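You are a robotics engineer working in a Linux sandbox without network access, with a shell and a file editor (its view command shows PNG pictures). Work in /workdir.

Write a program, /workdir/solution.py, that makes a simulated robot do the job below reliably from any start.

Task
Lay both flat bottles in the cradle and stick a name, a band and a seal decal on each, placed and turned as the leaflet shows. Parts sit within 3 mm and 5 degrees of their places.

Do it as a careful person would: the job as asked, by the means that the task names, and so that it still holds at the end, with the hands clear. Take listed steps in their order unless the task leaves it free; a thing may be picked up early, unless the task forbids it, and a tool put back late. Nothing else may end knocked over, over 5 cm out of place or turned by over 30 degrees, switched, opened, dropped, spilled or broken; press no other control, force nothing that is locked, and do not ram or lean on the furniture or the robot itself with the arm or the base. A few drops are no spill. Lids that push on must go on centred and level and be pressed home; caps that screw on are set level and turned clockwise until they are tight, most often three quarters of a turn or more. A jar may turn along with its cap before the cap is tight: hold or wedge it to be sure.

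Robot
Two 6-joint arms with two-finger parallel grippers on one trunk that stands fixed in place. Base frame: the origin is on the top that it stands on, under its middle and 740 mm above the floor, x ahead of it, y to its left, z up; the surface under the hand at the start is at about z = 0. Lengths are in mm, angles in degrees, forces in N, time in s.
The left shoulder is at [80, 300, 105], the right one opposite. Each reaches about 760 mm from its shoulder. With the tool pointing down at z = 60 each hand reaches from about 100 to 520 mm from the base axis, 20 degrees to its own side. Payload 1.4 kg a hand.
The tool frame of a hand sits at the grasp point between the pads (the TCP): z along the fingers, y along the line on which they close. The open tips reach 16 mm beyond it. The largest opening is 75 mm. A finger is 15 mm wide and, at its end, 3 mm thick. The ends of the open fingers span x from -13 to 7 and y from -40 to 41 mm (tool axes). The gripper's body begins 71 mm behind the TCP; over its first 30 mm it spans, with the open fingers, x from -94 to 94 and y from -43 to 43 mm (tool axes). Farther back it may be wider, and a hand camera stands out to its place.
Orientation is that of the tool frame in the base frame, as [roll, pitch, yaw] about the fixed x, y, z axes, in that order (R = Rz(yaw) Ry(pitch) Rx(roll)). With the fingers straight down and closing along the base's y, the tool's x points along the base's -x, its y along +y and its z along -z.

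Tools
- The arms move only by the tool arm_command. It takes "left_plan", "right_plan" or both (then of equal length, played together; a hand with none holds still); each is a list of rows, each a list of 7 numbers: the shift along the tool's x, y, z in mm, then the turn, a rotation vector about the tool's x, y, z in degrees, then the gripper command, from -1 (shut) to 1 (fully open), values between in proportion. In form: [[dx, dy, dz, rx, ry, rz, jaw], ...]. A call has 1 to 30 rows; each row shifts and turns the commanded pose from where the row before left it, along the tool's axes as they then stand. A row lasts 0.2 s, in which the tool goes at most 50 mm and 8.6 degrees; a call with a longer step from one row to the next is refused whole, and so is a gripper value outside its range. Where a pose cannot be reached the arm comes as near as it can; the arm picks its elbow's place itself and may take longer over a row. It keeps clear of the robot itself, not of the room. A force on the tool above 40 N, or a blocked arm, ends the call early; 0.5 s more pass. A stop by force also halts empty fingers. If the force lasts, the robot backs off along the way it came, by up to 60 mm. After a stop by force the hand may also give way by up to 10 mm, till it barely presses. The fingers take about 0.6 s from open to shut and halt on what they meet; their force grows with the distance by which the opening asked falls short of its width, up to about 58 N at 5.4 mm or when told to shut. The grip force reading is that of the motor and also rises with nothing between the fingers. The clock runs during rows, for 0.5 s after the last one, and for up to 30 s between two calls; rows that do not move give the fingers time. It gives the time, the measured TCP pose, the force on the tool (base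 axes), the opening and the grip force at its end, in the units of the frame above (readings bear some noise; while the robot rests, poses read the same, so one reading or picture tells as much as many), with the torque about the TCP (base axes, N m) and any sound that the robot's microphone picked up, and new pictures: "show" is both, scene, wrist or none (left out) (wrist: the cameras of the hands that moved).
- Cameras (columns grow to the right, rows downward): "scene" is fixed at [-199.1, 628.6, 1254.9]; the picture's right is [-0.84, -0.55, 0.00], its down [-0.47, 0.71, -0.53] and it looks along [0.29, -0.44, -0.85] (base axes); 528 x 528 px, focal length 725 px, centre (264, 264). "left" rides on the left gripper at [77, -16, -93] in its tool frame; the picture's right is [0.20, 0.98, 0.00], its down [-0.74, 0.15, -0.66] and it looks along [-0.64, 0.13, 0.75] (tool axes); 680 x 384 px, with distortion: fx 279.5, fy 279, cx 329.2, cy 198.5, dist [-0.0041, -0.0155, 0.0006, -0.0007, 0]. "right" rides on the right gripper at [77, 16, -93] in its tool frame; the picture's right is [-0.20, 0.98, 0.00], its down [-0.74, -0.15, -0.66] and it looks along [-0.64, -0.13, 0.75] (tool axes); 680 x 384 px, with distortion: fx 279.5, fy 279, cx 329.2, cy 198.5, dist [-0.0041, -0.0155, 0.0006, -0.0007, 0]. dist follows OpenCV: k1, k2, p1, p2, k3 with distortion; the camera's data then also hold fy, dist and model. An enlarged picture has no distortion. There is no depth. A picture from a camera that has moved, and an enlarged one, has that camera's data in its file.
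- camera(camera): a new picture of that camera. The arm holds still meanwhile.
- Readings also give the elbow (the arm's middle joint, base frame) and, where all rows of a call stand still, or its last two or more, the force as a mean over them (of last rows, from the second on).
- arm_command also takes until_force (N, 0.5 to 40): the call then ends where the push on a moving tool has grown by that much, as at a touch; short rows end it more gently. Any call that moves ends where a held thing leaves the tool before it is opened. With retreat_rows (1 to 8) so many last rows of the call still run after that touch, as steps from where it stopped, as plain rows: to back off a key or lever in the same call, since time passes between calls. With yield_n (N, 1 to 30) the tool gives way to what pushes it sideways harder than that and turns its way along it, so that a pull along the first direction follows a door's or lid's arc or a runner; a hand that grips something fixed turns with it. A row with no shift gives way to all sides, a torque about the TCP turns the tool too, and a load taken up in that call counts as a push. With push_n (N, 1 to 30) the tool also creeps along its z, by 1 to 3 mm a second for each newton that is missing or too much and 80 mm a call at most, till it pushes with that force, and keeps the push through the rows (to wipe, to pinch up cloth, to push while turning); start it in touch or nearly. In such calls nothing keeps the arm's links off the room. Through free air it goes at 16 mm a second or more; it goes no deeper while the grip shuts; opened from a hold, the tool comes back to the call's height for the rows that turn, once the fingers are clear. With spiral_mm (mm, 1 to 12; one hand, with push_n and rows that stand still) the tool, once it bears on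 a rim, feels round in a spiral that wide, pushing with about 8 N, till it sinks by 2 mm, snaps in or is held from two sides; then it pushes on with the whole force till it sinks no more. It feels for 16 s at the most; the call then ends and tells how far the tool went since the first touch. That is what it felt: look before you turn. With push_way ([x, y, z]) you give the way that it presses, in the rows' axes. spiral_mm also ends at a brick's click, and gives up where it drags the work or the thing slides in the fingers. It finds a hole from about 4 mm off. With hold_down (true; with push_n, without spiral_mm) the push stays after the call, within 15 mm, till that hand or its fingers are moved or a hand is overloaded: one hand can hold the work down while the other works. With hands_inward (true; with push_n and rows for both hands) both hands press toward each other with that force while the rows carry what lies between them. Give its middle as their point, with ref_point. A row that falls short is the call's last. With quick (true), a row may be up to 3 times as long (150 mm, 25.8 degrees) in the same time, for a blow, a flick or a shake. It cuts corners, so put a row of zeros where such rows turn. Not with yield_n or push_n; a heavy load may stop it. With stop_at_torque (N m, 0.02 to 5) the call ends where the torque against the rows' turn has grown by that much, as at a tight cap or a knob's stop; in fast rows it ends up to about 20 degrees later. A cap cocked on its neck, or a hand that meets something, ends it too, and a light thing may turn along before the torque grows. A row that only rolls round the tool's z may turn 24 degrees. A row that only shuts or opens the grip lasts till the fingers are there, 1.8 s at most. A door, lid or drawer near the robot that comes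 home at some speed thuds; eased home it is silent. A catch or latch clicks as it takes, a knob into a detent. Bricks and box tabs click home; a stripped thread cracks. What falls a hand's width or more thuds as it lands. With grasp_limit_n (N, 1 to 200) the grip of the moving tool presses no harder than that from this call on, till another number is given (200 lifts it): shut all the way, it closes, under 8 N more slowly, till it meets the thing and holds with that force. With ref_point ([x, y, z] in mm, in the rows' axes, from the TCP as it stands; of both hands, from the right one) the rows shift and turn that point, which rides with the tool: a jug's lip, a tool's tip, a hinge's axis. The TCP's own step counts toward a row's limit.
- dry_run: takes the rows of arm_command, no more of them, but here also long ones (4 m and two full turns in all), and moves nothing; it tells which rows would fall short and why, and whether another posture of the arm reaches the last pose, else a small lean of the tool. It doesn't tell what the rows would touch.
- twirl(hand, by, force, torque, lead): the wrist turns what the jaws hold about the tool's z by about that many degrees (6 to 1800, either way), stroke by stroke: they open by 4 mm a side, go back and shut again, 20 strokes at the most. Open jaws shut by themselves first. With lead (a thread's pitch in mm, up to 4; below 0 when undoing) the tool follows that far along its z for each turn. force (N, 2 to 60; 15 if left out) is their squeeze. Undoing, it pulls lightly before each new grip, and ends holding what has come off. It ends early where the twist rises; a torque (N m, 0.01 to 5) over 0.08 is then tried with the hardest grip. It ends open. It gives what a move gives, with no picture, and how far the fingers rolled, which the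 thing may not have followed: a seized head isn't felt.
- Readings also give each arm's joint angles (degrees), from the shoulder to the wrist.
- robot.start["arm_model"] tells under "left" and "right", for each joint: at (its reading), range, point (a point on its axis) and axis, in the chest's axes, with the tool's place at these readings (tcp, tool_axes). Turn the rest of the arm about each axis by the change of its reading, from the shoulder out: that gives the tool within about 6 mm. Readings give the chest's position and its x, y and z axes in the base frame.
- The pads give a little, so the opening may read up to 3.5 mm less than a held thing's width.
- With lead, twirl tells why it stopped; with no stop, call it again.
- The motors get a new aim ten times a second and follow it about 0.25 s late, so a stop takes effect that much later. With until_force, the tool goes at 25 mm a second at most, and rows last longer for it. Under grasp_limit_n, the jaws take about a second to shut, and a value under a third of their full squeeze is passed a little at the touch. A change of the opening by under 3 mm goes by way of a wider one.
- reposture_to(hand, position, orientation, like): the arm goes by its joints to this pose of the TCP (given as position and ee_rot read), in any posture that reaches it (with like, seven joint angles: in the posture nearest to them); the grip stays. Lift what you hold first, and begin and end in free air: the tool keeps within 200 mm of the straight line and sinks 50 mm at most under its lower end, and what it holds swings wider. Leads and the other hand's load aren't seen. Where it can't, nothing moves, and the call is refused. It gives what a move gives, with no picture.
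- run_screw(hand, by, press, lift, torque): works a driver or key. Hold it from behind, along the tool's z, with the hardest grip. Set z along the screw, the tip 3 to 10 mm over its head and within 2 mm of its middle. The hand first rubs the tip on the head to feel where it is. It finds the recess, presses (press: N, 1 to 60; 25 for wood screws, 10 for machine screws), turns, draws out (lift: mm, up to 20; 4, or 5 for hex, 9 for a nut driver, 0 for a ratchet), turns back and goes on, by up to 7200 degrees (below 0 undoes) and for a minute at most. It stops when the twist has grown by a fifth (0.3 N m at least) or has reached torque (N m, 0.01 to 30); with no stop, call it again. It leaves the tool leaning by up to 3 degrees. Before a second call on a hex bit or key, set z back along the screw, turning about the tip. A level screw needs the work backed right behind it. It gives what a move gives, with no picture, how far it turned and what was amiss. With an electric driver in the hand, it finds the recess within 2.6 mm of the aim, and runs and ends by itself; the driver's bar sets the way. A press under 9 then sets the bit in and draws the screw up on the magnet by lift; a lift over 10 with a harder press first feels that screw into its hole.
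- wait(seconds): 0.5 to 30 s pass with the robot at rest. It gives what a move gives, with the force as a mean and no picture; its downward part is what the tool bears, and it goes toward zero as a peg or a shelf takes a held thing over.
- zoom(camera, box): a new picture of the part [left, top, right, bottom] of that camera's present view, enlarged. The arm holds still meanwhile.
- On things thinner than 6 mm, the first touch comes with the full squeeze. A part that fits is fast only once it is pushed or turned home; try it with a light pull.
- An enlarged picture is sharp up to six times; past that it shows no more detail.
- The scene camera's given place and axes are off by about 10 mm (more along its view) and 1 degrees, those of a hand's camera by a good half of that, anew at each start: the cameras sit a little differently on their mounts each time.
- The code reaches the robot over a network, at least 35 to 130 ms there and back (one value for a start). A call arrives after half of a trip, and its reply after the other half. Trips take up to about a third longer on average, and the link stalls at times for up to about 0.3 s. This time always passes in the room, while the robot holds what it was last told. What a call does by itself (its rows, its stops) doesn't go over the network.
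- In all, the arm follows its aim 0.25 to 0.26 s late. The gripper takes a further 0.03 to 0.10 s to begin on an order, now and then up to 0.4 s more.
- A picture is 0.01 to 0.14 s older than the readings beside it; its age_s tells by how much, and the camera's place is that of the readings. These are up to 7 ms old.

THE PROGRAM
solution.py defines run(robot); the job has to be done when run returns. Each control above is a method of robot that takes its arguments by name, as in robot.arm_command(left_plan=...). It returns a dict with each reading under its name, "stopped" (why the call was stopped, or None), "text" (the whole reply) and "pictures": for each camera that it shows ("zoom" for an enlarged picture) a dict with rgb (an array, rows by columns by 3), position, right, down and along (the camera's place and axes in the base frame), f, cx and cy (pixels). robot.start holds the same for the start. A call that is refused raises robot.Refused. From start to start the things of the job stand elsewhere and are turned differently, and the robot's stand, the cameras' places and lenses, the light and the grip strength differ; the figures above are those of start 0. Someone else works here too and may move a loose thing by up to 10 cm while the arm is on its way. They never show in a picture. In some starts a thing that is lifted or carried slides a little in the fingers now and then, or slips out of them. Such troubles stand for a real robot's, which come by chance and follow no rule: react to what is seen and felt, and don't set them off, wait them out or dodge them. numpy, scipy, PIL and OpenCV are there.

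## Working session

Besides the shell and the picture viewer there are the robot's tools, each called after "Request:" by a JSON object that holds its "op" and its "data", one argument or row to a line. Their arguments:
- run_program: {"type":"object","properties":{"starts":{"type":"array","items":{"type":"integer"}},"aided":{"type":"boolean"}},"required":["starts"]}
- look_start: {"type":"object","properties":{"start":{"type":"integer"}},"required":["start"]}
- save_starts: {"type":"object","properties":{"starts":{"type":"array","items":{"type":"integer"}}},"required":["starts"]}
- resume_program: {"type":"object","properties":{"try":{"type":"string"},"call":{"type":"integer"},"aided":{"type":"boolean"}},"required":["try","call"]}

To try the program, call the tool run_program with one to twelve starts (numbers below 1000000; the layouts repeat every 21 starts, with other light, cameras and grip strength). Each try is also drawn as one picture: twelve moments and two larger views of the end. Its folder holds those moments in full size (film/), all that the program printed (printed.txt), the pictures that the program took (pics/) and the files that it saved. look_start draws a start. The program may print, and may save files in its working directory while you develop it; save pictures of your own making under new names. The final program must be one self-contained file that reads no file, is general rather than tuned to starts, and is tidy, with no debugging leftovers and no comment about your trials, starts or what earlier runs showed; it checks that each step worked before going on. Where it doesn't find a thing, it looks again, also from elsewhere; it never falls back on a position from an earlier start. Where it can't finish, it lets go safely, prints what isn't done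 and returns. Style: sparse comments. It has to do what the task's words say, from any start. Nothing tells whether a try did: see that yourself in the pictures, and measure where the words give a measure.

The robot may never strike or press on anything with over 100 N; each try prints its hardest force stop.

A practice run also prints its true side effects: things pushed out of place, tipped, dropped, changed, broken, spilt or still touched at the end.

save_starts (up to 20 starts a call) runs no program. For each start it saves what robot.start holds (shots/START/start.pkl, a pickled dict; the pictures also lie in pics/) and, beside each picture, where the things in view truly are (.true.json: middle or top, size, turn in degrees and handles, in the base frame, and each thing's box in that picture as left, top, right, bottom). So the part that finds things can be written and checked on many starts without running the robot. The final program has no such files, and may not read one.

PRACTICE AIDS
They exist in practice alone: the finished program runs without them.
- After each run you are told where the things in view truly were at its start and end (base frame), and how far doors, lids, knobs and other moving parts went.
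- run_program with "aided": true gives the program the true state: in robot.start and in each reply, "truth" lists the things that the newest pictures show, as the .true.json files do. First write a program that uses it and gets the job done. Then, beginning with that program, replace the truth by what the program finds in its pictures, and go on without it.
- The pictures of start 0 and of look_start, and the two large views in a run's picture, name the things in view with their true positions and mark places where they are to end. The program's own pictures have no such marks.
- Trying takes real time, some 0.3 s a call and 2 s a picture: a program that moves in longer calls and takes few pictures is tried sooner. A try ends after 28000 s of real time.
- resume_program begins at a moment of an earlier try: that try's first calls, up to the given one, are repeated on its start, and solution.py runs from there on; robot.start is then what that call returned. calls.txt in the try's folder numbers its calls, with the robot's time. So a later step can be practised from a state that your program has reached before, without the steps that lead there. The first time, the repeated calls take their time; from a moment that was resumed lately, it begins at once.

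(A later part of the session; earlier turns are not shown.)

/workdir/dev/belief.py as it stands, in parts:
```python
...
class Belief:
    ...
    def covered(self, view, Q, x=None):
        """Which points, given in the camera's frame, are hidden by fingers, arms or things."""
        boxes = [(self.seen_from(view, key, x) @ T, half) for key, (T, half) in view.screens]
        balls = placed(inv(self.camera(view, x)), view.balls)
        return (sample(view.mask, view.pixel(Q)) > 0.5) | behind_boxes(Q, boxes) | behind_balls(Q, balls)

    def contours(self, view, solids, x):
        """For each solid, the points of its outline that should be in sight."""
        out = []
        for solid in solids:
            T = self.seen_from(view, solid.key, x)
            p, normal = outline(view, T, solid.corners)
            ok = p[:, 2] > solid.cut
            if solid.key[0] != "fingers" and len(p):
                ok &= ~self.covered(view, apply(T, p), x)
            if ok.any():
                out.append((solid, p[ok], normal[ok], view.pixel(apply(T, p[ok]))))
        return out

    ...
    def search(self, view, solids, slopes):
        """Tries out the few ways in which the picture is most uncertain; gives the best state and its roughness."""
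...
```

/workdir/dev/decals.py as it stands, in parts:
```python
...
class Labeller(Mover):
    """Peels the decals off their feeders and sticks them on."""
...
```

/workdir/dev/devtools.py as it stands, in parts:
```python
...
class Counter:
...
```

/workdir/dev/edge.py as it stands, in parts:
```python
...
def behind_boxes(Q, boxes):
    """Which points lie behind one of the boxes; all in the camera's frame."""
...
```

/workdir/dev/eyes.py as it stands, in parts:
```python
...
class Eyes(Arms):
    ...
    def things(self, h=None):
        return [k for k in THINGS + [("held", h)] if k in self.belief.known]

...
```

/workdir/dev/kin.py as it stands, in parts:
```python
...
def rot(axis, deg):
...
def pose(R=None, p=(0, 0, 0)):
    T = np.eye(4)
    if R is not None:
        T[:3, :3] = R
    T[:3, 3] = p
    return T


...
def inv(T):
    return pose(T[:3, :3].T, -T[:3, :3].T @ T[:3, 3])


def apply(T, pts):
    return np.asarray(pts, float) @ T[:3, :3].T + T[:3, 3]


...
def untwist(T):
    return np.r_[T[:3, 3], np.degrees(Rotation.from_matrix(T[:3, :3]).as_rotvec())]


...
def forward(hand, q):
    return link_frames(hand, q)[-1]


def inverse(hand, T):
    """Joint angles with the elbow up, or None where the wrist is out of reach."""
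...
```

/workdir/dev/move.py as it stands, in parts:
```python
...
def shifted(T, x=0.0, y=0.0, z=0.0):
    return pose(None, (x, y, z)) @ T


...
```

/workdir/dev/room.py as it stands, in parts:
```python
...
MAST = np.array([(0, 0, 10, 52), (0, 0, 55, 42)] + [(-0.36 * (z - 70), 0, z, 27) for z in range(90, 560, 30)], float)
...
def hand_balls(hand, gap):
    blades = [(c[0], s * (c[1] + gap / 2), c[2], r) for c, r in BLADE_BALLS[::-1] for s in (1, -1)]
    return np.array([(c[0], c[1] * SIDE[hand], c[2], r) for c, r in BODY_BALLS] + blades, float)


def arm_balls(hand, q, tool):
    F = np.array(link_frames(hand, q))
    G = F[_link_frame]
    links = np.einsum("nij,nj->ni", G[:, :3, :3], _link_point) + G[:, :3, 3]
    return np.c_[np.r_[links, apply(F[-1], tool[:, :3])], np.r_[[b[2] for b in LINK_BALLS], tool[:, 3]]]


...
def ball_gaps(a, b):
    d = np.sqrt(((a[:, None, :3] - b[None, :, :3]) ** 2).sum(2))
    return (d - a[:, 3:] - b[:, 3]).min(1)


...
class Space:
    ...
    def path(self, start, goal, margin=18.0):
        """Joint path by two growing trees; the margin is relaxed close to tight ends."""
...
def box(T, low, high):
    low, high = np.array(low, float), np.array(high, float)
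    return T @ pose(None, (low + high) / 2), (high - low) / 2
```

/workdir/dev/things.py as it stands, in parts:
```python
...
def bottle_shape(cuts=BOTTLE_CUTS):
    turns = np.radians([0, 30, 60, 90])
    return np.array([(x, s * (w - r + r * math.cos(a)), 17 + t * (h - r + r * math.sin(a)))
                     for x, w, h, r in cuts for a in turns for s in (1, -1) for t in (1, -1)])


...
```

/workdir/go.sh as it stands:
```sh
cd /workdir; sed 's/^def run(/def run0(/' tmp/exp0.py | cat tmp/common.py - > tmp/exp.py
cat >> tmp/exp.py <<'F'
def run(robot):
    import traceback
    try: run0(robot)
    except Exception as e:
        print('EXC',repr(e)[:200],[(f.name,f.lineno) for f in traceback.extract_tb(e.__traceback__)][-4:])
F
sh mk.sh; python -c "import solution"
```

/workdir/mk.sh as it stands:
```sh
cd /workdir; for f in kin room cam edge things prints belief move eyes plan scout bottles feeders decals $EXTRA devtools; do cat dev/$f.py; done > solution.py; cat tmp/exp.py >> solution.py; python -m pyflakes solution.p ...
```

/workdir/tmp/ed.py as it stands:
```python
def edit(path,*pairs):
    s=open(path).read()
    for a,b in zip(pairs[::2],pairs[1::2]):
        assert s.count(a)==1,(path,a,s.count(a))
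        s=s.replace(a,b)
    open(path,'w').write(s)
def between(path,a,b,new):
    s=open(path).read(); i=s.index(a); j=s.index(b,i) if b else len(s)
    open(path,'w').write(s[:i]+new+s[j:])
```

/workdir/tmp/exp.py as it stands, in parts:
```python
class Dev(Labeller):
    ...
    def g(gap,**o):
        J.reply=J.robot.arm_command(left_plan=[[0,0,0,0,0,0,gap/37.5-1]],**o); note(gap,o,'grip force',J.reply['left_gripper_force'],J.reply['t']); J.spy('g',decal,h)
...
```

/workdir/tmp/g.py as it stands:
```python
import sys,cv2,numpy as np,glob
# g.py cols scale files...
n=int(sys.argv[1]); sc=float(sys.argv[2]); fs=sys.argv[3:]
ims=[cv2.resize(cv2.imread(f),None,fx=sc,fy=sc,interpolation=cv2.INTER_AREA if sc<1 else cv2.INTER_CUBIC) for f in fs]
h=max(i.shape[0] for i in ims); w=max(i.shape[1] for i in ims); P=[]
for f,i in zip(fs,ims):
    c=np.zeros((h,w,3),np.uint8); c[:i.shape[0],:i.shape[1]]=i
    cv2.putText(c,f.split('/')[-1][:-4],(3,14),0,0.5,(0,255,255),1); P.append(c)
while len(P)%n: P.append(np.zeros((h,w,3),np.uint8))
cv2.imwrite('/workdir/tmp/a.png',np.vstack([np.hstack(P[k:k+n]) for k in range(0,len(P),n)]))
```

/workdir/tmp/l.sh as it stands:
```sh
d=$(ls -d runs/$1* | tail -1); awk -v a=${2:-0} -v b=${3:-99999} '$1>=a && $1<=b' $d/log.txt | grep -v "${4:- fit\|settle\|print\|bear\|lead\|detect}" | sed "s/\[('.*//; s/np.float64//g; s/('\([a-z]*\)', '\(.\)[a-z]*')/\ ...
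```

```bash
cd /workdir; cat dev/prints.py; d=runs/087_start54; ls $d/pics | grep -i "zoom" | tail -60 | tr '\n' ' '; ls $d/ov | grep "^5[0-7]" | tr '\n' ' '; sh tmp/l.sh 087_start54 505 566 "XXX" | grep "fit" 
```

```text
# ---------------------------------------------------------------- finding a decal by its gold print

FINE = 3.0  # cells to the mm


def cells(a, b):
    x, y = np.meshgrid(np.arange(-round(a * FINE), round(a * FINE) + 1), np.arange(-round(b * FINE), round(b * FINE) + 1))
    return np.dstack([x, y, 0 * x]) / FINE


def within(kind, p, margin):
    a, b = DECALS[kind].length / 2, DECALS[kind].width / 2
    x, y = np.abs(p[..., 0]), np.abs(p[..., 1])
    return (x * b + y * a - a * b) / math.hypot(a, b) < margin if kind == "seal" else np.maximum(x - a, y - b) < margin


def relief(img):
    return cv2.GaussianBlur(img, (0, 0), 0.35 * FINE) - cv2.GaussianBlur(img, (0, 0), 1.8 * FINE)


def gold_at(view, T, p):
    """The gold in a picture at points of a frame, and which of them are in sight."""
    uv = view.pixel(apply(T, p))
    return sample(colour_map(view, "gold"), uv), view.inside(uv) & (sample(view.mask, uv) < 0.5)


class Print:
    """A decal's look, taken from a picture in which its pose T is known."""

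    def __init__(self, kind, view, T):
        self.kind, self.p = kind, cells(DECALS[kind].length / 2 + 3, DECALS[kind].width / 2 + 3)
        gold, seen = gold_at(view, T, self.p)
        inside = within(kind, self.p, 0.2)
        self.look = relief(gold * inside)
        self.quality = float(self.look[within(kind, self.p, -1)].std() * seen[inside].all())
        keep("print", 128 + 4 * self.look)

    def find(self, view, T, reach=9.0, held=False):
        """How well the print is seen near the pose T, its (x, y, turn) there, and the height of a held one's fold.

        Of a held decal the far third lies flat, the middle third rises to the fold, and the flap doesn't count."""
        d = DECALS[self.kind]
        used = within(self.kind, self.p, 2) & (self.p[..., 0] > (1.5 - d.flap / 2 if held else -99))
        rise = np.clip(0.5 - self.p[..., :1] / d.flap, 0, 1.2) * (0, 0, held)
        field = cells(self.p[-1, -1, 0] + reach, self.p[-1, -1, 1] + reach)
        look, best = (self.look * used).astype(np.float32), (0.0, np.zeros(4))
        for turn in np.arange(-1.6 * reach, 1.7 * reach, 2.4):
            gold, seen = gold_at(view, T @ flat_pose(0, 0, turn), field)
            img = relief(gold) * seen
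            power = cv2.matchTemplate(img * img, used.astype(np.float32), cv2.TM_CCORR) + 0.5 * used.sum()
            score = cv2.matchTemplate(img, look, cv2.TM_CCORR) / np.sqrt(power * (look ** 2).sum())
            j, i = np.unravel_index(np.argmax(score), score.shape)
            if score[j, i] > best[0]:
                shift = rot("z", turn)[:2, :2] @ (np.array([i, j]) / FINE - reach)
                best = float(score[j, i]), np.r_[shift, turn, 1.0]

        def misfit(v):
            gold, seen = gold_at(view, T @ flat_pose(*v[:3]), self.p + rise * v[3])
            img = (relief(gold) * seen)[used]
            return np.r_[img / (np.linalg.norm(img) + 1e-6) - look[used] / np.linalg.norm(look), 0.04 * (v[3] - 1)]

        if best[0] < 0.25:
            return best[0], np.zeros(3), 0.0
        v = best[1]
        for _ in range(8):
            J = np.array([(misfit(v + e) - misfit(v - e)) / 0.3 for e in 0.15 * np.eye(4)]).T
            v = v - np.clip(1.5 * np.linalg.lstsq(J, misfit(v), rcond=None)[0], -1, 1)
            v[3] = max(v[3], -0.3)
        keep("match", np.vstack([128 + 4 * relief(gold_at(view, T @ flat_pose(*v[:3]), self.p + rise * v[3])[0]), 128 + 4 * look]))
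        return float(1 - (misfit(v)[:-1] ** 2).sum() / 2), v[:3], float(v[3])
448_zoom.json 448_zoom.png 459_zoom.json 459_zoom.png 467_zoom.json 467_zoom.png 486_zoom.json 486_zoom.png 514_zoom.json 514_zoom.png 545_zoom.json 545_zoom.png 567_zoom.json 567_zoom.png 580_zoom.json 580_zoom.png 589_zoom.json 589_zoom.png 601_zoom.json 601_zoom.png 619_zoom.json 619_zoom.png 646_zoom.json 646_zoom.png 672_zoom.json 672_zoom.png 692_zoom.json 692_zoom.png 710_zoom.json 710_zoom.png 737_zoom.json 737_zoom.png 769_zoom.json 769_zoom.png 774_zoom.json 774_zoom.png 803_zoom.json 803_zoom.png 807_zoom.json 807_zoom.png 840_zoom.json 840_zoom.png 845_zoom.json 845_zoom.png 879_zoom.json 879_zoom.png 882_zoom.json 882_zoom.png 905_zoom.json 905_zoom.png 923_zoom.json 923_zoom.png 932_zoom.json 932_zoom.png 938_zoom.json 938_zoom.png 994_zoom.json 994_zoom.png 997_zoom.json 997_zoom.png 500.jpg 504.jpg 514.jpg 514match.jpg 516.jpg 526.jpg 526match.jpg 528.jpg 535.jpg 535match.jpg 537.jpg 547.jpg 547match.jpg 552.jpg 563.jpg 564.jpg 564match.jpg 568.jpg 514 fit {bottle-r: [84, 123]} 1.4
516 fit {('cradle',): [107, 107], feeder-r: [28, 46], bottle-l: [23, 23], bottle-r: [33, 39]} 1.1
526 fit {bottle-r: [83, 120]} 0.0
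528 fit {('cradle',): [107, 107], feeder-r: [26, 47], bottle-l: [26, 26], bottle-r: [33, 38]} 1.1
535 fit {bottle-r: [82, 121]} 0.1
537 fit {('cradle',): [106, 106], feeder-r: [28, 46], bottle-l: [19, 19], bottle-r: [33, 38]} 1.6
547 fit {bottle-r: [83, 121]} 0.1
552 fit {('cradle',): [16, 35], bottle-r: [32, 55]} 0.3
563 fit {('cradle',): [64, 124], feeder-l: [74, 81], bottle-l: [35, 39], bottle-r: [83, 140]} 0.6
564 fit {bottle-r: [175, 188]} 2.0
```

```bash
cd /workdir; d=runs/087_start54/ov; python tmp/g.py 2 1.2 $d/514.jpg $d/526.jpg $d/547.jpg $d/564.jpg $d/547match.jpg $d/564match.jpg
```

```text
(no output)
```

View /workdir/tmp/a.png

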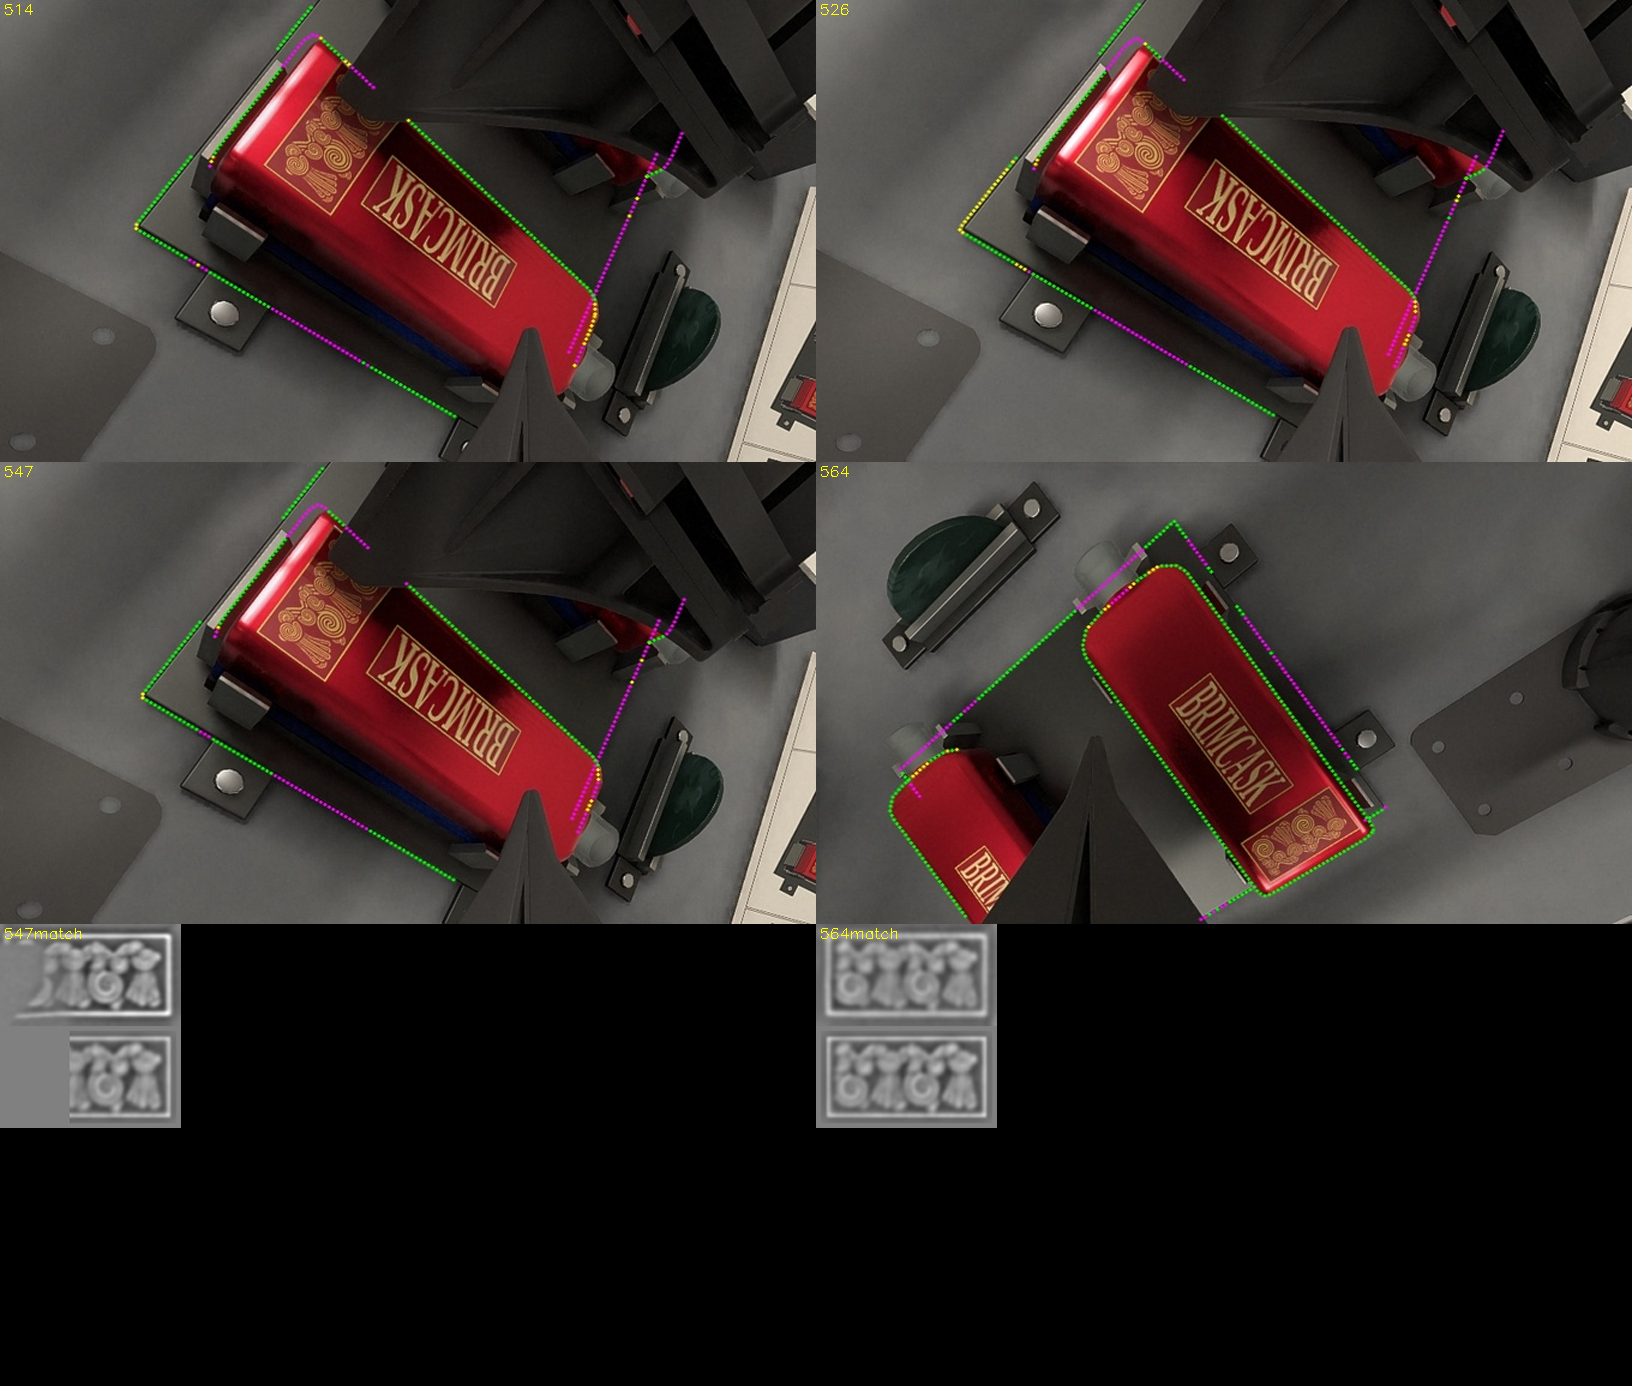

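```bash
cd /workdir; python - <<'E'
import cv2,numpy as np
a=cv2.imread('runs/087_start54/ov/547.jpg')
p=cv2.resize(a[20:190,140:330],None,fx=4.5,fy=4.5,interpolation=cv2.INTER_CUBIC)
q=cv2.resize(a[214:384,400:560],None,fx=4.5,fy=4.5,interpolation=cv2.INTER_CUBIC)
cv2.imwrite('tmp/a.png',np.hstack([p,q]))
E
cat dev/edge.py | sed -n 1,100p; grep -n "BOTTLE" dev/things.py; sed -n '/^def colour_map/,/^def /p' dev/*.py
```

```text
def colour_map(view, name):
    """A picture in which things of the named colour are high."""
    if name not in view.maps:
        r, g, b = np.moveaxis(view.rgb.astype(np.float32), 2, 0)
        view.maps[name] = cv2.GaussianBlur({
            "blue": lambda: b - 0.5 * (r + g),
            "red": lambda: 150 * (r - 0.5 * (g + b)) / (r + 60),
            "warm": lambda: r - b,
            "gold": lambda: np.minimum(r, g) - b,
            "white": lambda: np.minimum(np.minimum(r, g), b),
            "dark": lambda: -(r + g + b) / 3,
        }[name](), (0, 0), 0.6)
    return view.maps[name]


def colour_slope(view, name, blur):
    """Gradient of a colour map, scaled so that a step edge gives its height."""
    if (name, blur) not in view.maps:
        smooth = cv2.GaussianBlur(colour_map(view, name), (0, 0), blur)
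        view.maps[name, blur] = np.dstack(np.gradient(smooth)[::-1]) * np.float32(2.5 * blur + 1)
    return view.maps[name, blur]


def block(x0, x1, y0, y1, z0, z1=None):
    zs = (z0,) if z1 is None else (z0, z1)
    return np.array([(x, y, z) for z in zs for x, y in ((x0, y0), (x1, y0), (x1, y1), (x0, y1))], float)


def outline(view, T, corners, spacing=4.0):
    """Points on the silhouette of a convex solid, with their outward normals in the picture."""
    P, none = apply(T, corners), (np.zeros((0, 3)), np.zeros((0, 2)))
    if P[:, 2].min() < 8:
        return none
    xy = P[:, :2] / P[:, 2:]
    i = cv2.convexHull(xy.astype(np.float32), returnPoints=False).ravel()
    j = np.roll(i, -1)
    run = np.r_[0, np.cumsum(np.linalg.norm(xy[j] - xy[i], axis=1) * view.f[0])]
    at = np.arange(spacing / 2, run[-1], max(spacing, run[-1] / 400))
    if len(at) < 3:
        return none
    k = np.searchsorted(run, at) - 1
    i, j, s = i[k], j[k], (at - run[k]) / (run[k + 1] - run[k])
    t = (s * P[i, 2] / (s * P[i, 2] + (1 - s) * P[j, 2]))[:, None]
    Q = P[i] + (P[j] - P[i]) * t
    uv = view.pixel(Q)
    d = view.pixel(Q + (P[j] - P[i]) * 1e-3) - uv
    normal = np.c_[d[:, 1], -d[:, 0]] / (np.linalg.norm(d, axis=1)[:, None] + 1e-12)
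    keep = view.inside(uv, 3) & ((Q[:, :2] ** 2).sum(1) < 2.4 * Q[:, 2] ** 2)
    return (corners[i] + (corners[j] - corners[i]) * t)[keep], normal[keep]


def behind_boxes(Q, boxes):
    """Which points lie behind one of the boxes; all in the camera's frame."""
    out = np.zeros(len(Q), bool)
    for T, half in boxes:
        a, d = -T[:3, 3] @ T[:3, :3], Q @ T[:3, :3]
        d = np.where(np.abs(d) < 1e-9, 1e-9, d)
        t0, t1 = (-half - a) / d, (half - a) / d
        enter, leave = np.minimum(t0, t1).max(1), np.maximum(t0, t1).min(1)
        out |= (enter < leave) & (leave > 0) & (enter < 1 - 1.5 / np.linalg.norm(d, axis=1))
    return out


def behind_balls(Q, balls):
    t = np.clip(Q @ balls[:, :3].T / (Q ** 2).sum(1)[:, None], 0, 1)
    return (np.linalg.norm(Q[:, None] * t[..., None] - balls[:, :3], axis=2) < balls[:, 3]).any(1)


def find_edges(img, uv, normal, reach, least):
    """Offsets along the normals to where the picture falls most steeply, with how steeply."""
    steps = np.arange(-reach - 2, reach + 2.01, 0.5)
    along = np.c_[-normal[:, 1], normal[:, 0]]
    line = uv[:, None] + normal[:, None] * steps[None, :, None]
    profile = sum(sample(img, line + along[:, None] * k) for k in (-1, 0, 1)) / 3
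    fall = (profile[:, :-4] - profile[:, 4:] + profile[:, 1:-3] - profile[:, 3:-1]) / 1.5
    steps = steps[2:-2]
    peak = (fall[:, 1:-1] >= fall[:, :-2]) & (fall[:, 1:-1] >= fall[:, 2:])
    k = np.argmax(fall[:, 1:-1] * peak * np.exp(-0.7 * (steps[1:-1] / reach) ** 2), axis=1) + 1
    n = np.arange(len(uv))
    a, b, c = fall[n, k - 1], fall[n, k], fall[n, k + 1]
    offset = steps[k] + 0.25 * np.clip((a - c) / np.minimum(a - 2 * b + c, -1e-6), -1, 1)
    return offset, np.where(peak[n, k - 1] & (b > least), b, 0.0)


BLADE = np.array([(7, 0, 16), (7, 3, 16), (-6, 0, 16), (-6, 3, 16), (8, 0, -66), (8, 19, -66), (-60, 0, -50),
                  (-88, 0, -66), (-88, 19, -66)], float)


def finger_mask(view, mount, gap, pad=3.0):
    """Where the hand's own fingers and rail stand in its picture."""
    mask = np.zeros(view.rgb.shape[:2], np.uint8)
    parts = [(BLADE + (0, gap / 2, 0)) * (1, s, 1) for s in (1, -1)]
    for corners in parts + [block(-90, 10, -gap / 2 - 22, gap / 2 + 22, -80, -62)]:
        P = apply(inv(mount), corners)
        uv = P[:, :2] / np.maximum(P[:, 2:], 5) * view.f + view.c
        cv2.fillConvexPoly(mask, cv2.convexHull(np.clip(uv, -9000, 9000).astype(np.int32)), 1)
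    size = 2 * int(pad * view.f[0] / 130) + 1
    return cv2.dilate(mask, np.ones((size, size), np.uint8)).astype(np.float32)
10:BED_Y, BED_Z, SEAT_X, SEAT_Z, BOTTLE_TOP = 68.0, 24.0, 3.2, 26.0, 34.0
18:BOTTLE_CUTS = [(-87, 25.4, 13.7, 4.5), (-86, 28.1, 16.3, 6.2), (-84, 28.6, 17, 6.8), (51.3, 28.6, 17, 6.8),
22:def bottle_shape(cuts=BOTTLE_CUTS):
28:BOTTLE = bottle_shape()
def colour_map(view, name):
    """A picture in which things of the named colour are high."""
    if name not in view.maps:
        r, g, b = np.moveaxis(view.rgb.astype(np.float32), 2, 0)
        view.maps[name] = cv2.GaussianBlur({
            "blue": lambda: b - 0.5 * (r + g),
            "red": lambda: 150 * (r - 0.5 * (g + b)) / (r + 60),
            "warm": lambda: r - b,
            "gold": lambda: np.minimum(r, g) - b,
            "white": lambda: np.minimum(np.minimum(r, g), b),
            "dark": lambda: -(r + g + b) / 3,
        }[name](), (0, 0), 0.6)
    return view.maps[name]


def colour_slope(view, name, blur):
```

View /workdir/tmp/a.png

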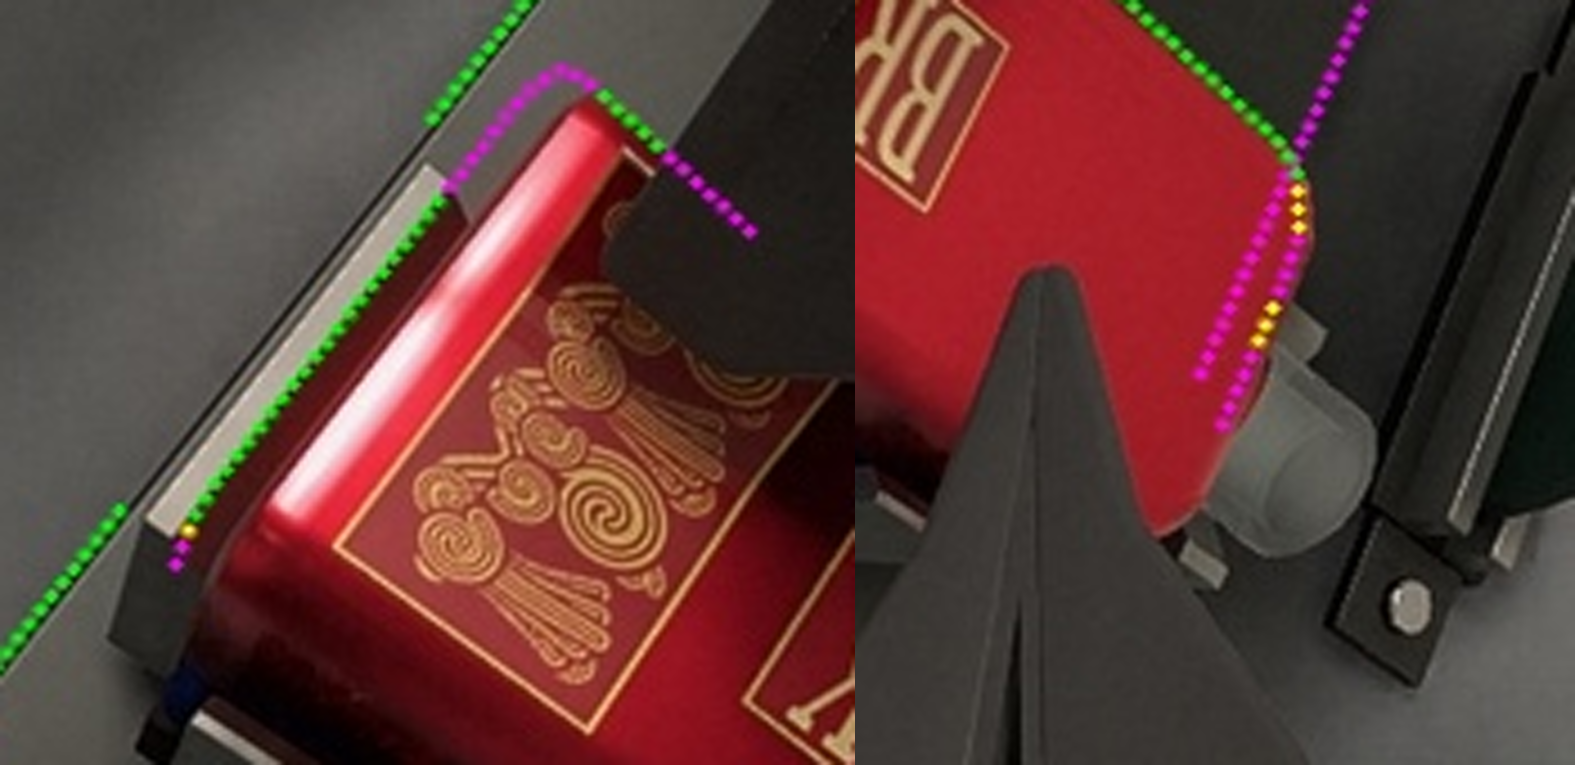

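```bash
cd /workdir; cat dev/things.py; cat dev/cam.py | head -30
```

```text
# ---------------------------------------------------------------- the things of the job (mm, in their own frames)

Solid = namedtuple("Solid", "key corners colour least cut", defaults=[-1e9])
Decal = namedtuple("Decal", "length width on_feeder along turn flap steepest")

CRADLE = ("cradle",)
THINGS = [CRADLE] + [(kind, side) for kind in ("feeder", "bottle") for side in SIDE]
BED_Y, BED_Z, SEAT_X, SEAT_Z, BOTTLE_TOP = 68.0, 24.0, 3.2, 26.0, 34.0
LINER_Z, FEEDER_EDGE = 75.0, -40.7
DECALS = {"name": Decal(60.0, 22.0, (-32.5, 3.0), -21.0, 0.0, 20.0, 70),
          "band": Decal(44.0, 22.0, (-38.5, 44.0), -67.0, -90.0, 14.7, 55),
          "seal": Decal(38.0, 32.0, (-38.5, -42.0), 30.0, -90.0, 12.7, 55)}
FINGER = np.array([(5, 0, 16), (5, 1.8, 16), (-7, 2, 16), (-7, 0, 16),
                   (7, 0, -6), (7, 5.1, -6), (-19.4, 5.8, -6), (-19.4, -1.3, -6)])
# cuts across the bottle's body: place along it, half width, half height, radius of the corners
BOTTLE_CUTS = [(-87, 25.4, 13.7, 4.5), (-86, 28.1, 16.3, 6.2), (-84, 28.6, 17, 6.8), (51.3, 28.6, 17, 6.8),
               (55, 26.8, 16, 4), (59.7, 21.5, 14.8, 4), (61, 14.3, 13.9, 4)]


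def bottle_shape(cuts=BOTTLE_CUTS):
    turns = np.radians([0, 30, 60, 90])
    return np.array([(x, s * (w - r + r * math.cos(a)), 17 + t * (h - r + r * math.sin(a)))
                     for x, w, h, r in cuts for a in turns for s in (1, -1) for t in (1, -1)])


BOTTLE = bottle_shape()


def decal_shape(kind):
    a, b = DECALS[kind].length / 2, DECALS[kind].width / 2
    return np.array([(a, 0, 0), (0, b, 0), (-a, 0, 0), (0, -b, 0)]) if kind == "seal" else block(-a, a, -b, b, 0)


def finger_solids(hand, gap):
    return [Solid(("fingers", hand), (FINGER + (0, gap / 2, 0)) * (1, s, 1), "dark", 10, -3.0) for s in (1, -1)]


def cradle_solids(free):
    beds = [Solid(CRADLE, block(-82.4, 51.6, -29.2, 29.2, 18, BED_Z) + (0, SIDE[s] * BED_Y, 0), "blue", 10) for s in free]
    return beds + [Solid(CRADLE, block(-96, 92.2, -112.1, 112.1, 0, 4), "dark", 12)]


def feeder_solids(key, stock):
    return [Solid(key, block(FEEDER_EDGE, 38.6, -64, 64, LINER_Z), "white", 25)] + [
        Solid(key, apply(T, decal_shape(kind)), "warm", 20) for kind, T in stock if kind != "seal"]


def screens_of(key):
    """Boxes just inside a thing, which hide what lies behind it."""
    here = np.eye(4)
    if key[0] == "feeder":
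        return [box(here, (-38, -63, 0), (37, 63, 73))]
    if key[0] != "cradle":
        return [box(here, (-85, -26, 2), (50, 26, 32))]
    guides = [box(here, (x - 9, y - 4, 0), (x + 9, y + 4, 42)) for x in (40, -72) for y in (102, 34, -34, -102)]
    return guides + [box(here, (-92, y - 23, 0), (-85, y + 23, 42)) for y in (BED_Y, -BED_Y)]


# ---------------------------------------------------------------- finding things in a plan view

CELL = 3.0
PLAN = np.stack(np.meshgrid(np.arange(-30, 600, CELL), np.arange(-660, 660, CELL), indexing="ij"), -1)


def plan_view(view, camera, z):
    """How much each cell of a level plane looks red, blue, white or warm: 0 to 1, and where it is in sight."""
    Q = apply(inv(camera), np.dstack([PLAN, np.full(PLAN.shape[:2], z)]))
    uv = view.pixel(Q)
    seen = view.inside(uv) & ((Q[..., :2] ** 2).sum(2) < 2.4 * Q[..., 2] ** 2) & (Q[..., 2] > 0)
    seen &= sample(view.mask, uv) < 0.5
    r, g, b = np.moveaxis(sample(cv2.GaussianBlur(view.rgb.astype(np.float32), (0, 0), 0.9), uv), 2, 0)
    pale = np.minimum(np.minimum(r, g), b)
    near = seen & (PLAN[..., 0] < 380) & (np.abs(PLAN[..., 1]) < 540) & (np.maximum(r, b) < 1.6 * pale)
    table = np.percentile(pale[near], 55) if near.sum() > 200 else 110.0
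    looks = {"red": ((r - np.maximum(g, b)) / (r + 20) - 0.22) / 0.15,
             "blue": ((b - np.maximum(r, g)) / (b + 15) - 0.2) / 0.15,
             "white": (pale / table - 1.15) / 0.25, "warm": ((r - b) / (r + 20) - 0.2) / 0.15}
    return {name: np.clip(v, 0, 1).astype(np.float32) for name, v in looks.items()}, seen


def pattern(kind, stock=()):
    """Level of a thing's top, and rectangles (x0, x1, y0, y1) that must (+) or must not (-) have a look."""
    if kind == "bottle":
        return 24.0, [("red", -1, (-97, 71, -40, 40)), ("red", 1, (-87, 61, -30, 30))]
    if kind == "cradle":
        return BED_Z, [("blue", w, (-82 - e, 52 + e, y - 29 - e, y + 29 + e)) for y in (BED_Y, -BED_Y)
                       for w, e in ((-1, 10), (1, 0))]
    if kind == "leaflet":
        return 2.0, [("white", -1, (-24, 12, -240, 240)), ("white", 1, (0, 18, -210, 210))]
    parts = [("white", -1, (-51, 49, -74, 74)), ("white", 1, (-41, 39, -64, 64))]
    for kind, T in stock:
        corners = apply(T, decal_shape(kind) * (0.5 if kind == "seal" else 1))
        bounds = (corners[:, 0].min(), corners[:, 0].max(), corners[:, 1].min(), corners[:, 1].max())
        parts += [("white", -2, bounds)] if kind == "seal" else [("white", 0, bounds), ("warm", 2, bounds)]
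    return LINER_Z, parts


def best_match(plans, parts, yaws, region):
    """Place (x, y, yaw) where the pattern fits best, and how well, from 0 to 1 for a whole and flawless one."""
    n = int(max(math.hypot(max(map(abs, r[:2])), max(map(abs, r[2:]))) for *_, r in parts) / CELL) + 1
    u, v = np.meshgrid(*[np.arange(-n, n + 1) * CELL] * 2, indexing="ij")
    count = np.maximum(sum(seen for _, seen in plans), 1)
    signs = {name: (sum((2 * looks[name] - 1) * seen for looks, seen in plans) / count).astype(np.float32)
             for name, *_ in parts}
    best = (-1.0, None)
    for yaw in yaws:
        c, s = math.cos(math.radians(yaw)), math.sin(math.radians(yaw))
        x, y = c * u + s * v, c * v - s * u
        kernels = {name: np.zeros(u.shape, np.float32) for name in signs}
        for name, weight, (x0, x1, y0, y1) in parts:
            kernels[name][(x >= x0) & (x <= x1) & (y >= y0) & (y <= y1)] = weight
        score = sum(cv2.filter2D(signs[name], -1, k, borderType=cv2.BORDER_CONSTANT) for name, k in kernels.items())
        score = np.where(region, score, -1e9) / sum(np.abs(k).sum() for k in kernels.values())
        i = np.unravel_index(np.argmax(score), score.shape)
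        best = max(best, (float(score[i]), (*PLAN[i], yaw)), key=lambda b: b[0])
    return best


# ---------------------------------------------------------------- pictures

class View:
    """A picture with its lens; `told` is the camera's pose as the robot reports it."""

    def __init__(self, pic, stance=None):
        self.rgb = np.asarray(pic["rgb"])
        self.f = np.array([pic["f"], pic.get("fy", pic["f"])], float)
        self.c = np.array([pic["cx"], pic["cy"]], float) - 0.5
        self.dist = np.array(pic["dist"], float) if pic.get("dist") is not None else np.zeros(5)
        u, _, vt = np.linalg.svd(np.c_[pic["right"], pic["down"], pic["along"]])
        self.told = pose(u @ vt, pic["position"])
        self.size = np.array(self.rgb.shape[1::-1])
        self.stance, self.maps = stance, {}
        self.mask, self.screens, self.balls = np.zeros(self.rgb.shape[:2], np.float32), [], MAST

    def pixel(self, P):
        """Pixels of points given in the camera's frame."""
        xy = P[..., :2] / np.maximum(P[..., 2:], 1e-3)
        if self.dist.any():
            k1, k2, p1, p2, k3 = self.dist
            x, y = xy[..., 0], xy[..., 1]
            r2 = np.minimum(x * x + y * y, 2.6)
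            k = 1 + r2 * (k1 + r2 * (k2 + r2 * k3))
            xy = np.stack([x * k + 2 * p1 * x * y + p2 * (r2 + 2 * x * x),
                           y * k + p1 * (r2 + 2 * y * y) + 2 * p2 * x * y], -1)
        return xy * self.f + self.c
```

```bash
cd /workdir; python - <<'E'
import sys; sys.path.insert(0,'tmp')
from ed import *
edit('dev/belief.py',
'''                ok &= ~self.covered(view, apply(T, p), x)
''','''                ok &= ~self.covered(view, apply(T, p), x)
            if solid.key[0] == "bottle" and self.rest[solid.key]:
                ok &= ~behind_boxes(1.3 * apply(T, p), [(T @ HEEL_STOP[0], HEEL_STOP[1])])
''')
edit('dev/things.py','''BOTTLE = bottle_shape()
''','''BOTTLE = bottle_shape()
HEEL_STOP = box(np.eye(4), (-92, -24, -2), (-87.3, 24, 17))  # behind a seated bottle, whose red it mirrors
''')
E
sh tmp/l.sh 087_start42 395 437 " fit\|print\|lead\|detect\|settle" | cut -c1-170; sed -n '412,422p' runs/087_start42/calls.txt | cut -c1-250; grep "^(41[4-9]," runs/087_start42/args.txt | cut -c1-220
```

```text
402 bear [-0.1, -0.2, 12.9] [ 1.3 -0.5 -1.4 -0.1 -0.4 0. ]
402 let go [-4.87 4.06] 9.0 35 9 [-8.32 1.16] [[-8.3, 1.2], [-8.3, 1.2], [-8.3, 1.2], [-18.7, 1.2]]
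412 measure r band-l 0.84 [-0.53 0.63 0.47] 1.0 true ([0.0, 1.0], 0, 60.0, 0) 
412 dab right [-0. -0. -1.] [ 0.02 -1. 0. ]
419 stopped: 3 (row 3: the arm would meet the robot's body; short by 8.0 mm and 2.0 degrees) right joints allow a turn abou
419 bear [-0.2, -0.4, 5.9] [-0.9 -1.4 -1.1 -0.3 0.2 0. ]
422 stopped: 1 (row 1: the arm would meet the robot's body; short by 8.0 mm and 2.0 degrees) right joints allow a turn abou
422 bear [-1.9, 0.3, 10.5] [0. 0. 0. 0. 0. 0.]
425 stopped: 1 (row 1: the arm would meet the robot's body; short by 6.0 mm and 1.0 degrees) right joints allow a turn abou
425 bear [-1.2, 1.3, 10.6] [ 0. -0. -0. 0. -0. 0.]
428 stopped: 1 (row 1: the arm would meet the robot's body; short by 7.0 mm and 1.0 degrees) right joints allow a turn abou
428 bear [-1.8, 3.5, 11.6] [ 0. 0. -0. 0. -0. 0.]
431 stopped: 1 (row 1: the arm would meet the robot's body; short by 16.0 mm and 4.0 degrees) right joints allow a turn abo
431 bear [-1.6, 1.1, 14.6] [ 0. -0. -0.2 0.1 0. 0. ]
434 stopped: 1 (row 1: the arm would meet the robot's body; short by 23.0 mm and 5.0 degrees) right joints allow a turn abo
434 bear [-3.0, -1.1, 18.4] [0. 0. 0. 0. 0. 0.]
437 CHECKPOINT bandleft 437 t 737.9
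412 694.8 s zoom
413 695.9 s arm_command
414 702.8 s arm_command
415 703.8 s arm_command
416 704.5 s reposture_to
417 704.6 s camera
418 707.9 s arm_command
419 709.1 s arm_command
420 710.2 s arm_command
421 712.6 s arm_command
422 713.4 s arm_command
(414, 'arm_command', {'right_plan': [[0.4, -5.9, 5.1, 0.56, -1.76, -7.58, -1.0], [0.6, -5.8, 4.9, 0.7, -1.68, -7.59, -1.0], [0.7, -5.5, 4.7, 0.84, -1.58, -7.61, -1.0], [0.8, -5.3, 4.5, 0.96, -1.49, -7.62, -1.0], [0.8, -4
(415, 'arm_command', {'right_plan': [[-6.4, 1.3, 7.4, -1.81, 1.0, -5.63, -1.0], [-0.0, 0.0, -0.0, 0.0, 0.0, 0.0, -1.0]]})
(416, 'reposture_to', {'hand': 'right', 'position': [109.0, 7.0, 106.0], 'orientation': [178.8, -0.6, 2.4], 'like': [89.41406975413966, 8.423283486768032, 0.0, 99.97043809709513, 72.77347315131638, 90.66156205695312, -92
(417, 'camera', {'camera': 'right'})
(418, 'arm_command', {'right_plan': [[0.0, 0.0, 0.0, 0.0, 0.0, 0.0, -1.0], [-0.0, -0.2, 3.4, 0.1, 0.01, 0.0, -1.0], [-0.0, -0.1, 1.4, 0.23, 0.01, 0.0, -1.0], [-0.7, -0.3, 2.2, 0.07, -0.0, -0.1, -1.0], [0.0, -0.1, 3.4, -0
(419, 'arm_command', {'right_plan': [[-3.0, 3.8, 2.8, -1.01, -1.4, 0.63, -1.0], [-2.6, 3.2, 7.1, -1.27, -0.9, -0.0, -1.0], [-2.4, 3.2, 7.1, -1.27, -0.91, 0.02, -1.0], [-2.4, 3.2, 7.0, -1.27, -0.91, 0.04, -1.0], [-0.0, 0.
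```

```bash
cd /workdir; cat > tmp/exp0.py <<'E'
import re
def run(robot):
    J=Labeller(Counter(robot)); h='right'
    T0=forward(h,J.q(h))
    for yaw,y in ((0,7),(0,-30),(0,-60),(90,0),(180,0)):
      out=[]
      for z in (30,50,70,90,120,160):
        A=pose(rot('z',yaw)@rot('x',180),(190,y,z))
        M=pose(rot('z',90)@rot('x',180),(250,-100,150))
        rows=[[*untwist(inv(T0)@M),-1],[*untwist(inv(M)@A),-1]]+[[*(A[:3,:3].T@(-5,0,0)),0,0,0,-1]]*28
        r=robot.dry_run(right_plan=[[float(v) for v in x] for x in rows])
        m=re.search(r"row (\d+): ([a-z' ]*)",r['text'])
        if m:
            k=int(m.group(1))-2; P=shifted(A,x=-5*k); q=inverse(h,P); b=arm_balls(h,q,hand_balls(h,0)); g=ball_gaps(b[2:],MAST)
            out.append((z,190-5*k,m.group(2)[-10:],round(g.min()),b[2+g.argmin()].round().tolist()))
        else: out.append((z,r['text'][:60]))
      print(yaw,y,out)
E
sh go.sh
```

```text
(no output)
```

Request:
{"op": "run_program", "data": {
  "starts": [42],
  "aided": true
}}

```text
start 42: the program ran to its end; ended at 1 s after 30 calls; force stops 0; side effects: none; picture: runs/098_start42/film.png
truly, at the start (base frame, mm): flat red bottle middle [265.0, 335.0, 17.0], turned -60.0 degrees; band decal middle [239.0, 124.0, 75.0], turned 30.0 degrees; name decal middle [265.0, 91.0, 75.0], turned -60.0 degrees; blue seal decal middle [282.0, 49.0, 75.0], turned 30.0 degrees; flat red bottle middle [325.0, -428.0, 17.0], turned -90.0 degrees; band decal middle [217.0, -252.0, 75.0], turned -13.0 degrees; name decal middle [213.0, -293.0, 75.0], turned -103.0 degrees; green seal decal middle [197.0, -335.0, 75.0], turned -13.0 degrees; decal feeder middle [244.0, -303.0, 38.0], turned -103.0 degrees; decal squeegee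 middle [315.0, -60.0, 30.0], turned -90.0 degrees; leaflet middle [511.0, -38.0, 133.0], turned -97.0 degrees; decal feeder middle [294.0, 105.0, 38.0], turned -60.0 degrees; name decal carton middle [560.0, -390.0, 35.0], turned -87.0 degrees; seal decal carton middle [550.0, -565.0, 35.0], turned -95.0 degrees
truly, at the end (base frame, mm): flat red bottle middle [265.0, 335.0, 17.0], turned -60.0 degrees; band decal middle [239.0, 124.0, 75.0], turned 30.0 degrees; name decal middle [265.0, 91.0, 75.0], turned -60.0 degrees; blue seal decal middle [282.0, 49.0, 75.0], turned 30.0 degrees; flat red bottle middle [325.0, -428.0, 17.0], turned -90.0 degrees; band decal middle [217.0, -252.0, 75.0], turned -13.0 degrees; name decal middle [213.0, -293.0, 75.0], turned -103.0 degrees; green seal decal middle [197.0, -335.0, 75.0], turned -13.0 degrees; decal feeder middle [244.0, -303.0, 38.0], turned -103.0 degrees; decal squeegee middle [315.0, -60.0, 30.0], turned -90.0 degrees; leaflet middle [511.0, -38.0, 133.0], turned -97.0 degrees; decal feeder middle [294.0, 105.0, 38.0], turned -60.0 degrees; name decal carton middle [560.0, -390.0, 35.0], turned -87.0 degrees; seal decal carton middle [550.0, -565.0, 35.0], turned -95.0 degrees
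0 7 [(30, 195, 'joint ', 72, [117.0, 7.0, 110.0, 15.0]), (50, 195, 'joint ', 81, [120.0, -3.0, 114.0, 11.0]), (70, 195, 'joint ', 91, [120.0, -3.0, 134.0, 11.0]), (90, 195, 'joint ', 102, [117.0, 7.0, 170.0, 15.0]), (120, 195, 'joint ', 112, [117.0, 7.0, 200.0, 15.0]), (160, 195, 'joint ', 126, [117.0, 7.0, 240.0, 15.0])]
0 -30 [(30, 195, 'joint ', 72, [117.0, 0.0, 110.0, 15.0]), (50, 195, 'joint ', 82, [117.0, 0.0, 130.0, 15.0]), (70, 195, 'joint ', 92, [120.0, -20.0, 134.0, 11.0]), (90, 195, 'joint ', 102, [117.0, -0.0, 170.0, 15.0]), (120, 195, 'joint ', 112, [117.0, 0.0, 200.0, 15.0]), (160, 195, 'joint ', 126, [117.0, -0.0, 240.0, 15.0])]
0 -60 [(30, 195, 'joint ', 76, [117.0, -30.0, 110.0, 15.0]), (50, 195, 'joint ', 85, [117.0, -30.0, 130.0, 15.0]), (70, 195, 'joint ', 97, [117.0, -30.0, 150.0, 15.0]), (90, 195, 'joint ', 105, [117.0, -30.0, 170.0, 15.0]), (120, 195, 'joint ', 115, [117.0, -30.0, 200.0, 15.0]), (160, 195, 'joint ', 128, [117.0, -30.0, 240.0, 15.0])]
90 0 [(30, 195, 'joint ', 117, [165.0, -3.0, 110.0, 15.0]), (50, 195, 'joint ', 124, [165.0, -3.0, 130.0, 15.0]), (70, 195, 'joint ', 133, [165.0, -3.0, 150.0, 15.0]), (90, 195, 'joint ', 144, [165.0, -3.0, 170.0, 15.0]), (120, 195, 'joint ', 153, [193.0, 1.0, 109.0, 6.0]), (160, 195, 'joint ', 167, [194.0, 1.0, 149.0, 6.0])]
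180 0 [(30, 195, 'joint ', 76, [113.0, 17.0, 130.0, 19.0]), (50, 195, 'joint ', 88, [113.0, 17.0, 150.0, 19.0]), (70, 195, 'joint ', 95, [113.0, 17.0, 170.0, 19.0]), (90, 195, 'joint ', 102, [113.0, 17.0, 190.0, 19.0]), (120, 195, 'joint ', 113, [113.0, 17.0, 220.0, 19.0]), (160, 195, 'joint ', 126, [113.0, 17.0, 260.0, 19.0])]
```

```bash
cd /workdir; cat > tmp/exp0.py <<'E'
import re
def run(robot):
    J=Labeller(Counter(robot)); h='right'
    T0=forward(h,J.q(h))
    for yaw,y in ((0,7),(0,-30),(0,-60),(-90,0),(180,0)):
      out=[]
      for z in (30,50,70,90,120,160):
        A=pose(rot('z',yaw)@rot('x',180),(190,y,z))
        M=pose(rot('z',-90 if yaw<100 else 180)@rot('x',180),(300,-200,150))
        rows=[[*untwist(inv(T0)@M),-1],[*untwist(inv(M)@A),-1]]+[[*(A[:3,:3].T@(-5,0,0)),0,0,0,-1]]*28
        r=robot.dry_run(right_plan=[[float(v) for v in x] for x in rows])
        m=re.search(r"row (\d+): the arm would meet the robot's ([a-z' ]*)",r['text'])
        if m:
            k=int(m.group(1))-2; P=shifted(A,x=-5*k); q=inverse(h,P); b=arm_balls(h,q,hand_balls(h,0)); g=ball_gaps(b[2:],MAST)
            out.append((z,190-5*k,round(g.min()),b[2+g.argmin()].round().astype(int).tolist()))
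        else: out.append((z,re.findall(r"row \d+: .{12}",r['text'])[:1]))
      print(yaw,y,out)
E
sh go.sh
```

```text
(no output)
```

Request:
{"op": "resume_program", "data": {
  "try": "098_start42",
  "call": 1
}}

```text
start 42: the program ran to its end; ended at 0 s after 0 calls; force stops 0; side effects: none; picture: runs/099_start42/film.png
truly, at the start (base frame, mm): flat red bottle middle [265.0, 335.0, 17.0], turned -60.0 degrees; band decal middle [239.0, 124.0, 75.0], turned 30.0 degrees; name decal middle [265.0, 91.0, 75.0], turned -60.0 degrees; blue seal decal middle [282.0, 49.0, 75.0], turned 30.0 degrees; flat red bottle middle [325.0, -428.0, 17.0], turned -90.0 degrees; band decal middle [217.0, -252.0, 75.0], turned -13.0 degrees; name decal middle [213.0, -293.0, 75.0], turned -103.0 degrees; green seal decal middle [197.0, -335.0, 75.0], turned -13.0 degrees; decal feeder middle [244.0, -303.0, 38.0], turned -103.0 degrees; decal squeegee middle [315.0, -60.0, 30.0], turned -90.0 degrees; leaflet middle [511.0, -38.0, 133.0], turned -97.0 degrees; decal feeder middle [294.0, 105.0, 38.0], turned -60.0 degrees; name decal carton middle [560.0, -390.0, 35.0], turned -87.0 degrees; seal decal carton middle [550.0, -565.0, 35.0], turned -95.0 degrees
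truly, at the end (base frame, mm): flat red bottle middle [265.0, 335.0, 17.0], turned -60.0 degrees; band decal middle [239.0, 124.0, 75.0], turned 30.0 degrees; name decal middle [265.0, 91.0, 75.0], turned -60.0 degrees; blue seal decal middle [282.0, 49.0, 75.0], turned 30.0 degrees; flat red bottle middle [325.0, -428.0, 17.0], turned -90.0 degrees; band decal middle [217.0, -252.0, 75.0], turned -13.0 degrees; name decal middle [213.0, -293.0, 75.0], turned -103.0 degrees; green seal decal middle [197.0, -335.0, 75.0], turned -13.0 degrees; decal feeder middle [244.0, -303.0, 38.0], turned -103.0 degrees; decal squeegee middle [315.0, -60.0, 30.0], turned -90.0 degrees; leaflet middle [511.0, -38.0, 133.0], turned -97.0 degrees; decal feeder middle [294.0, 105.0, 38.0], turned -60.0 degrees; name decal carton middle [560.0, -390.0, 35.0], turned -87.0 degrees; seal decal carton middle [550.0, -565.0, 35.0], turned -95.0 degrees
EXC KeyError('left') [('__init__', 1906), ('__init__', 1677), ('__init__', 990), ('__init__', 842)]
```

```bash
cd /workdir; sed -i "s/J=Labeller(Counter(robot)); h='right'/h='right'/; s/T0=forward(h,J.q(h))/T0=forward(h,read_joints(robot.wait(seconds=0.5),h))/" tmp/exp0.py; sh go.sh
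```

```text
(no output)
```

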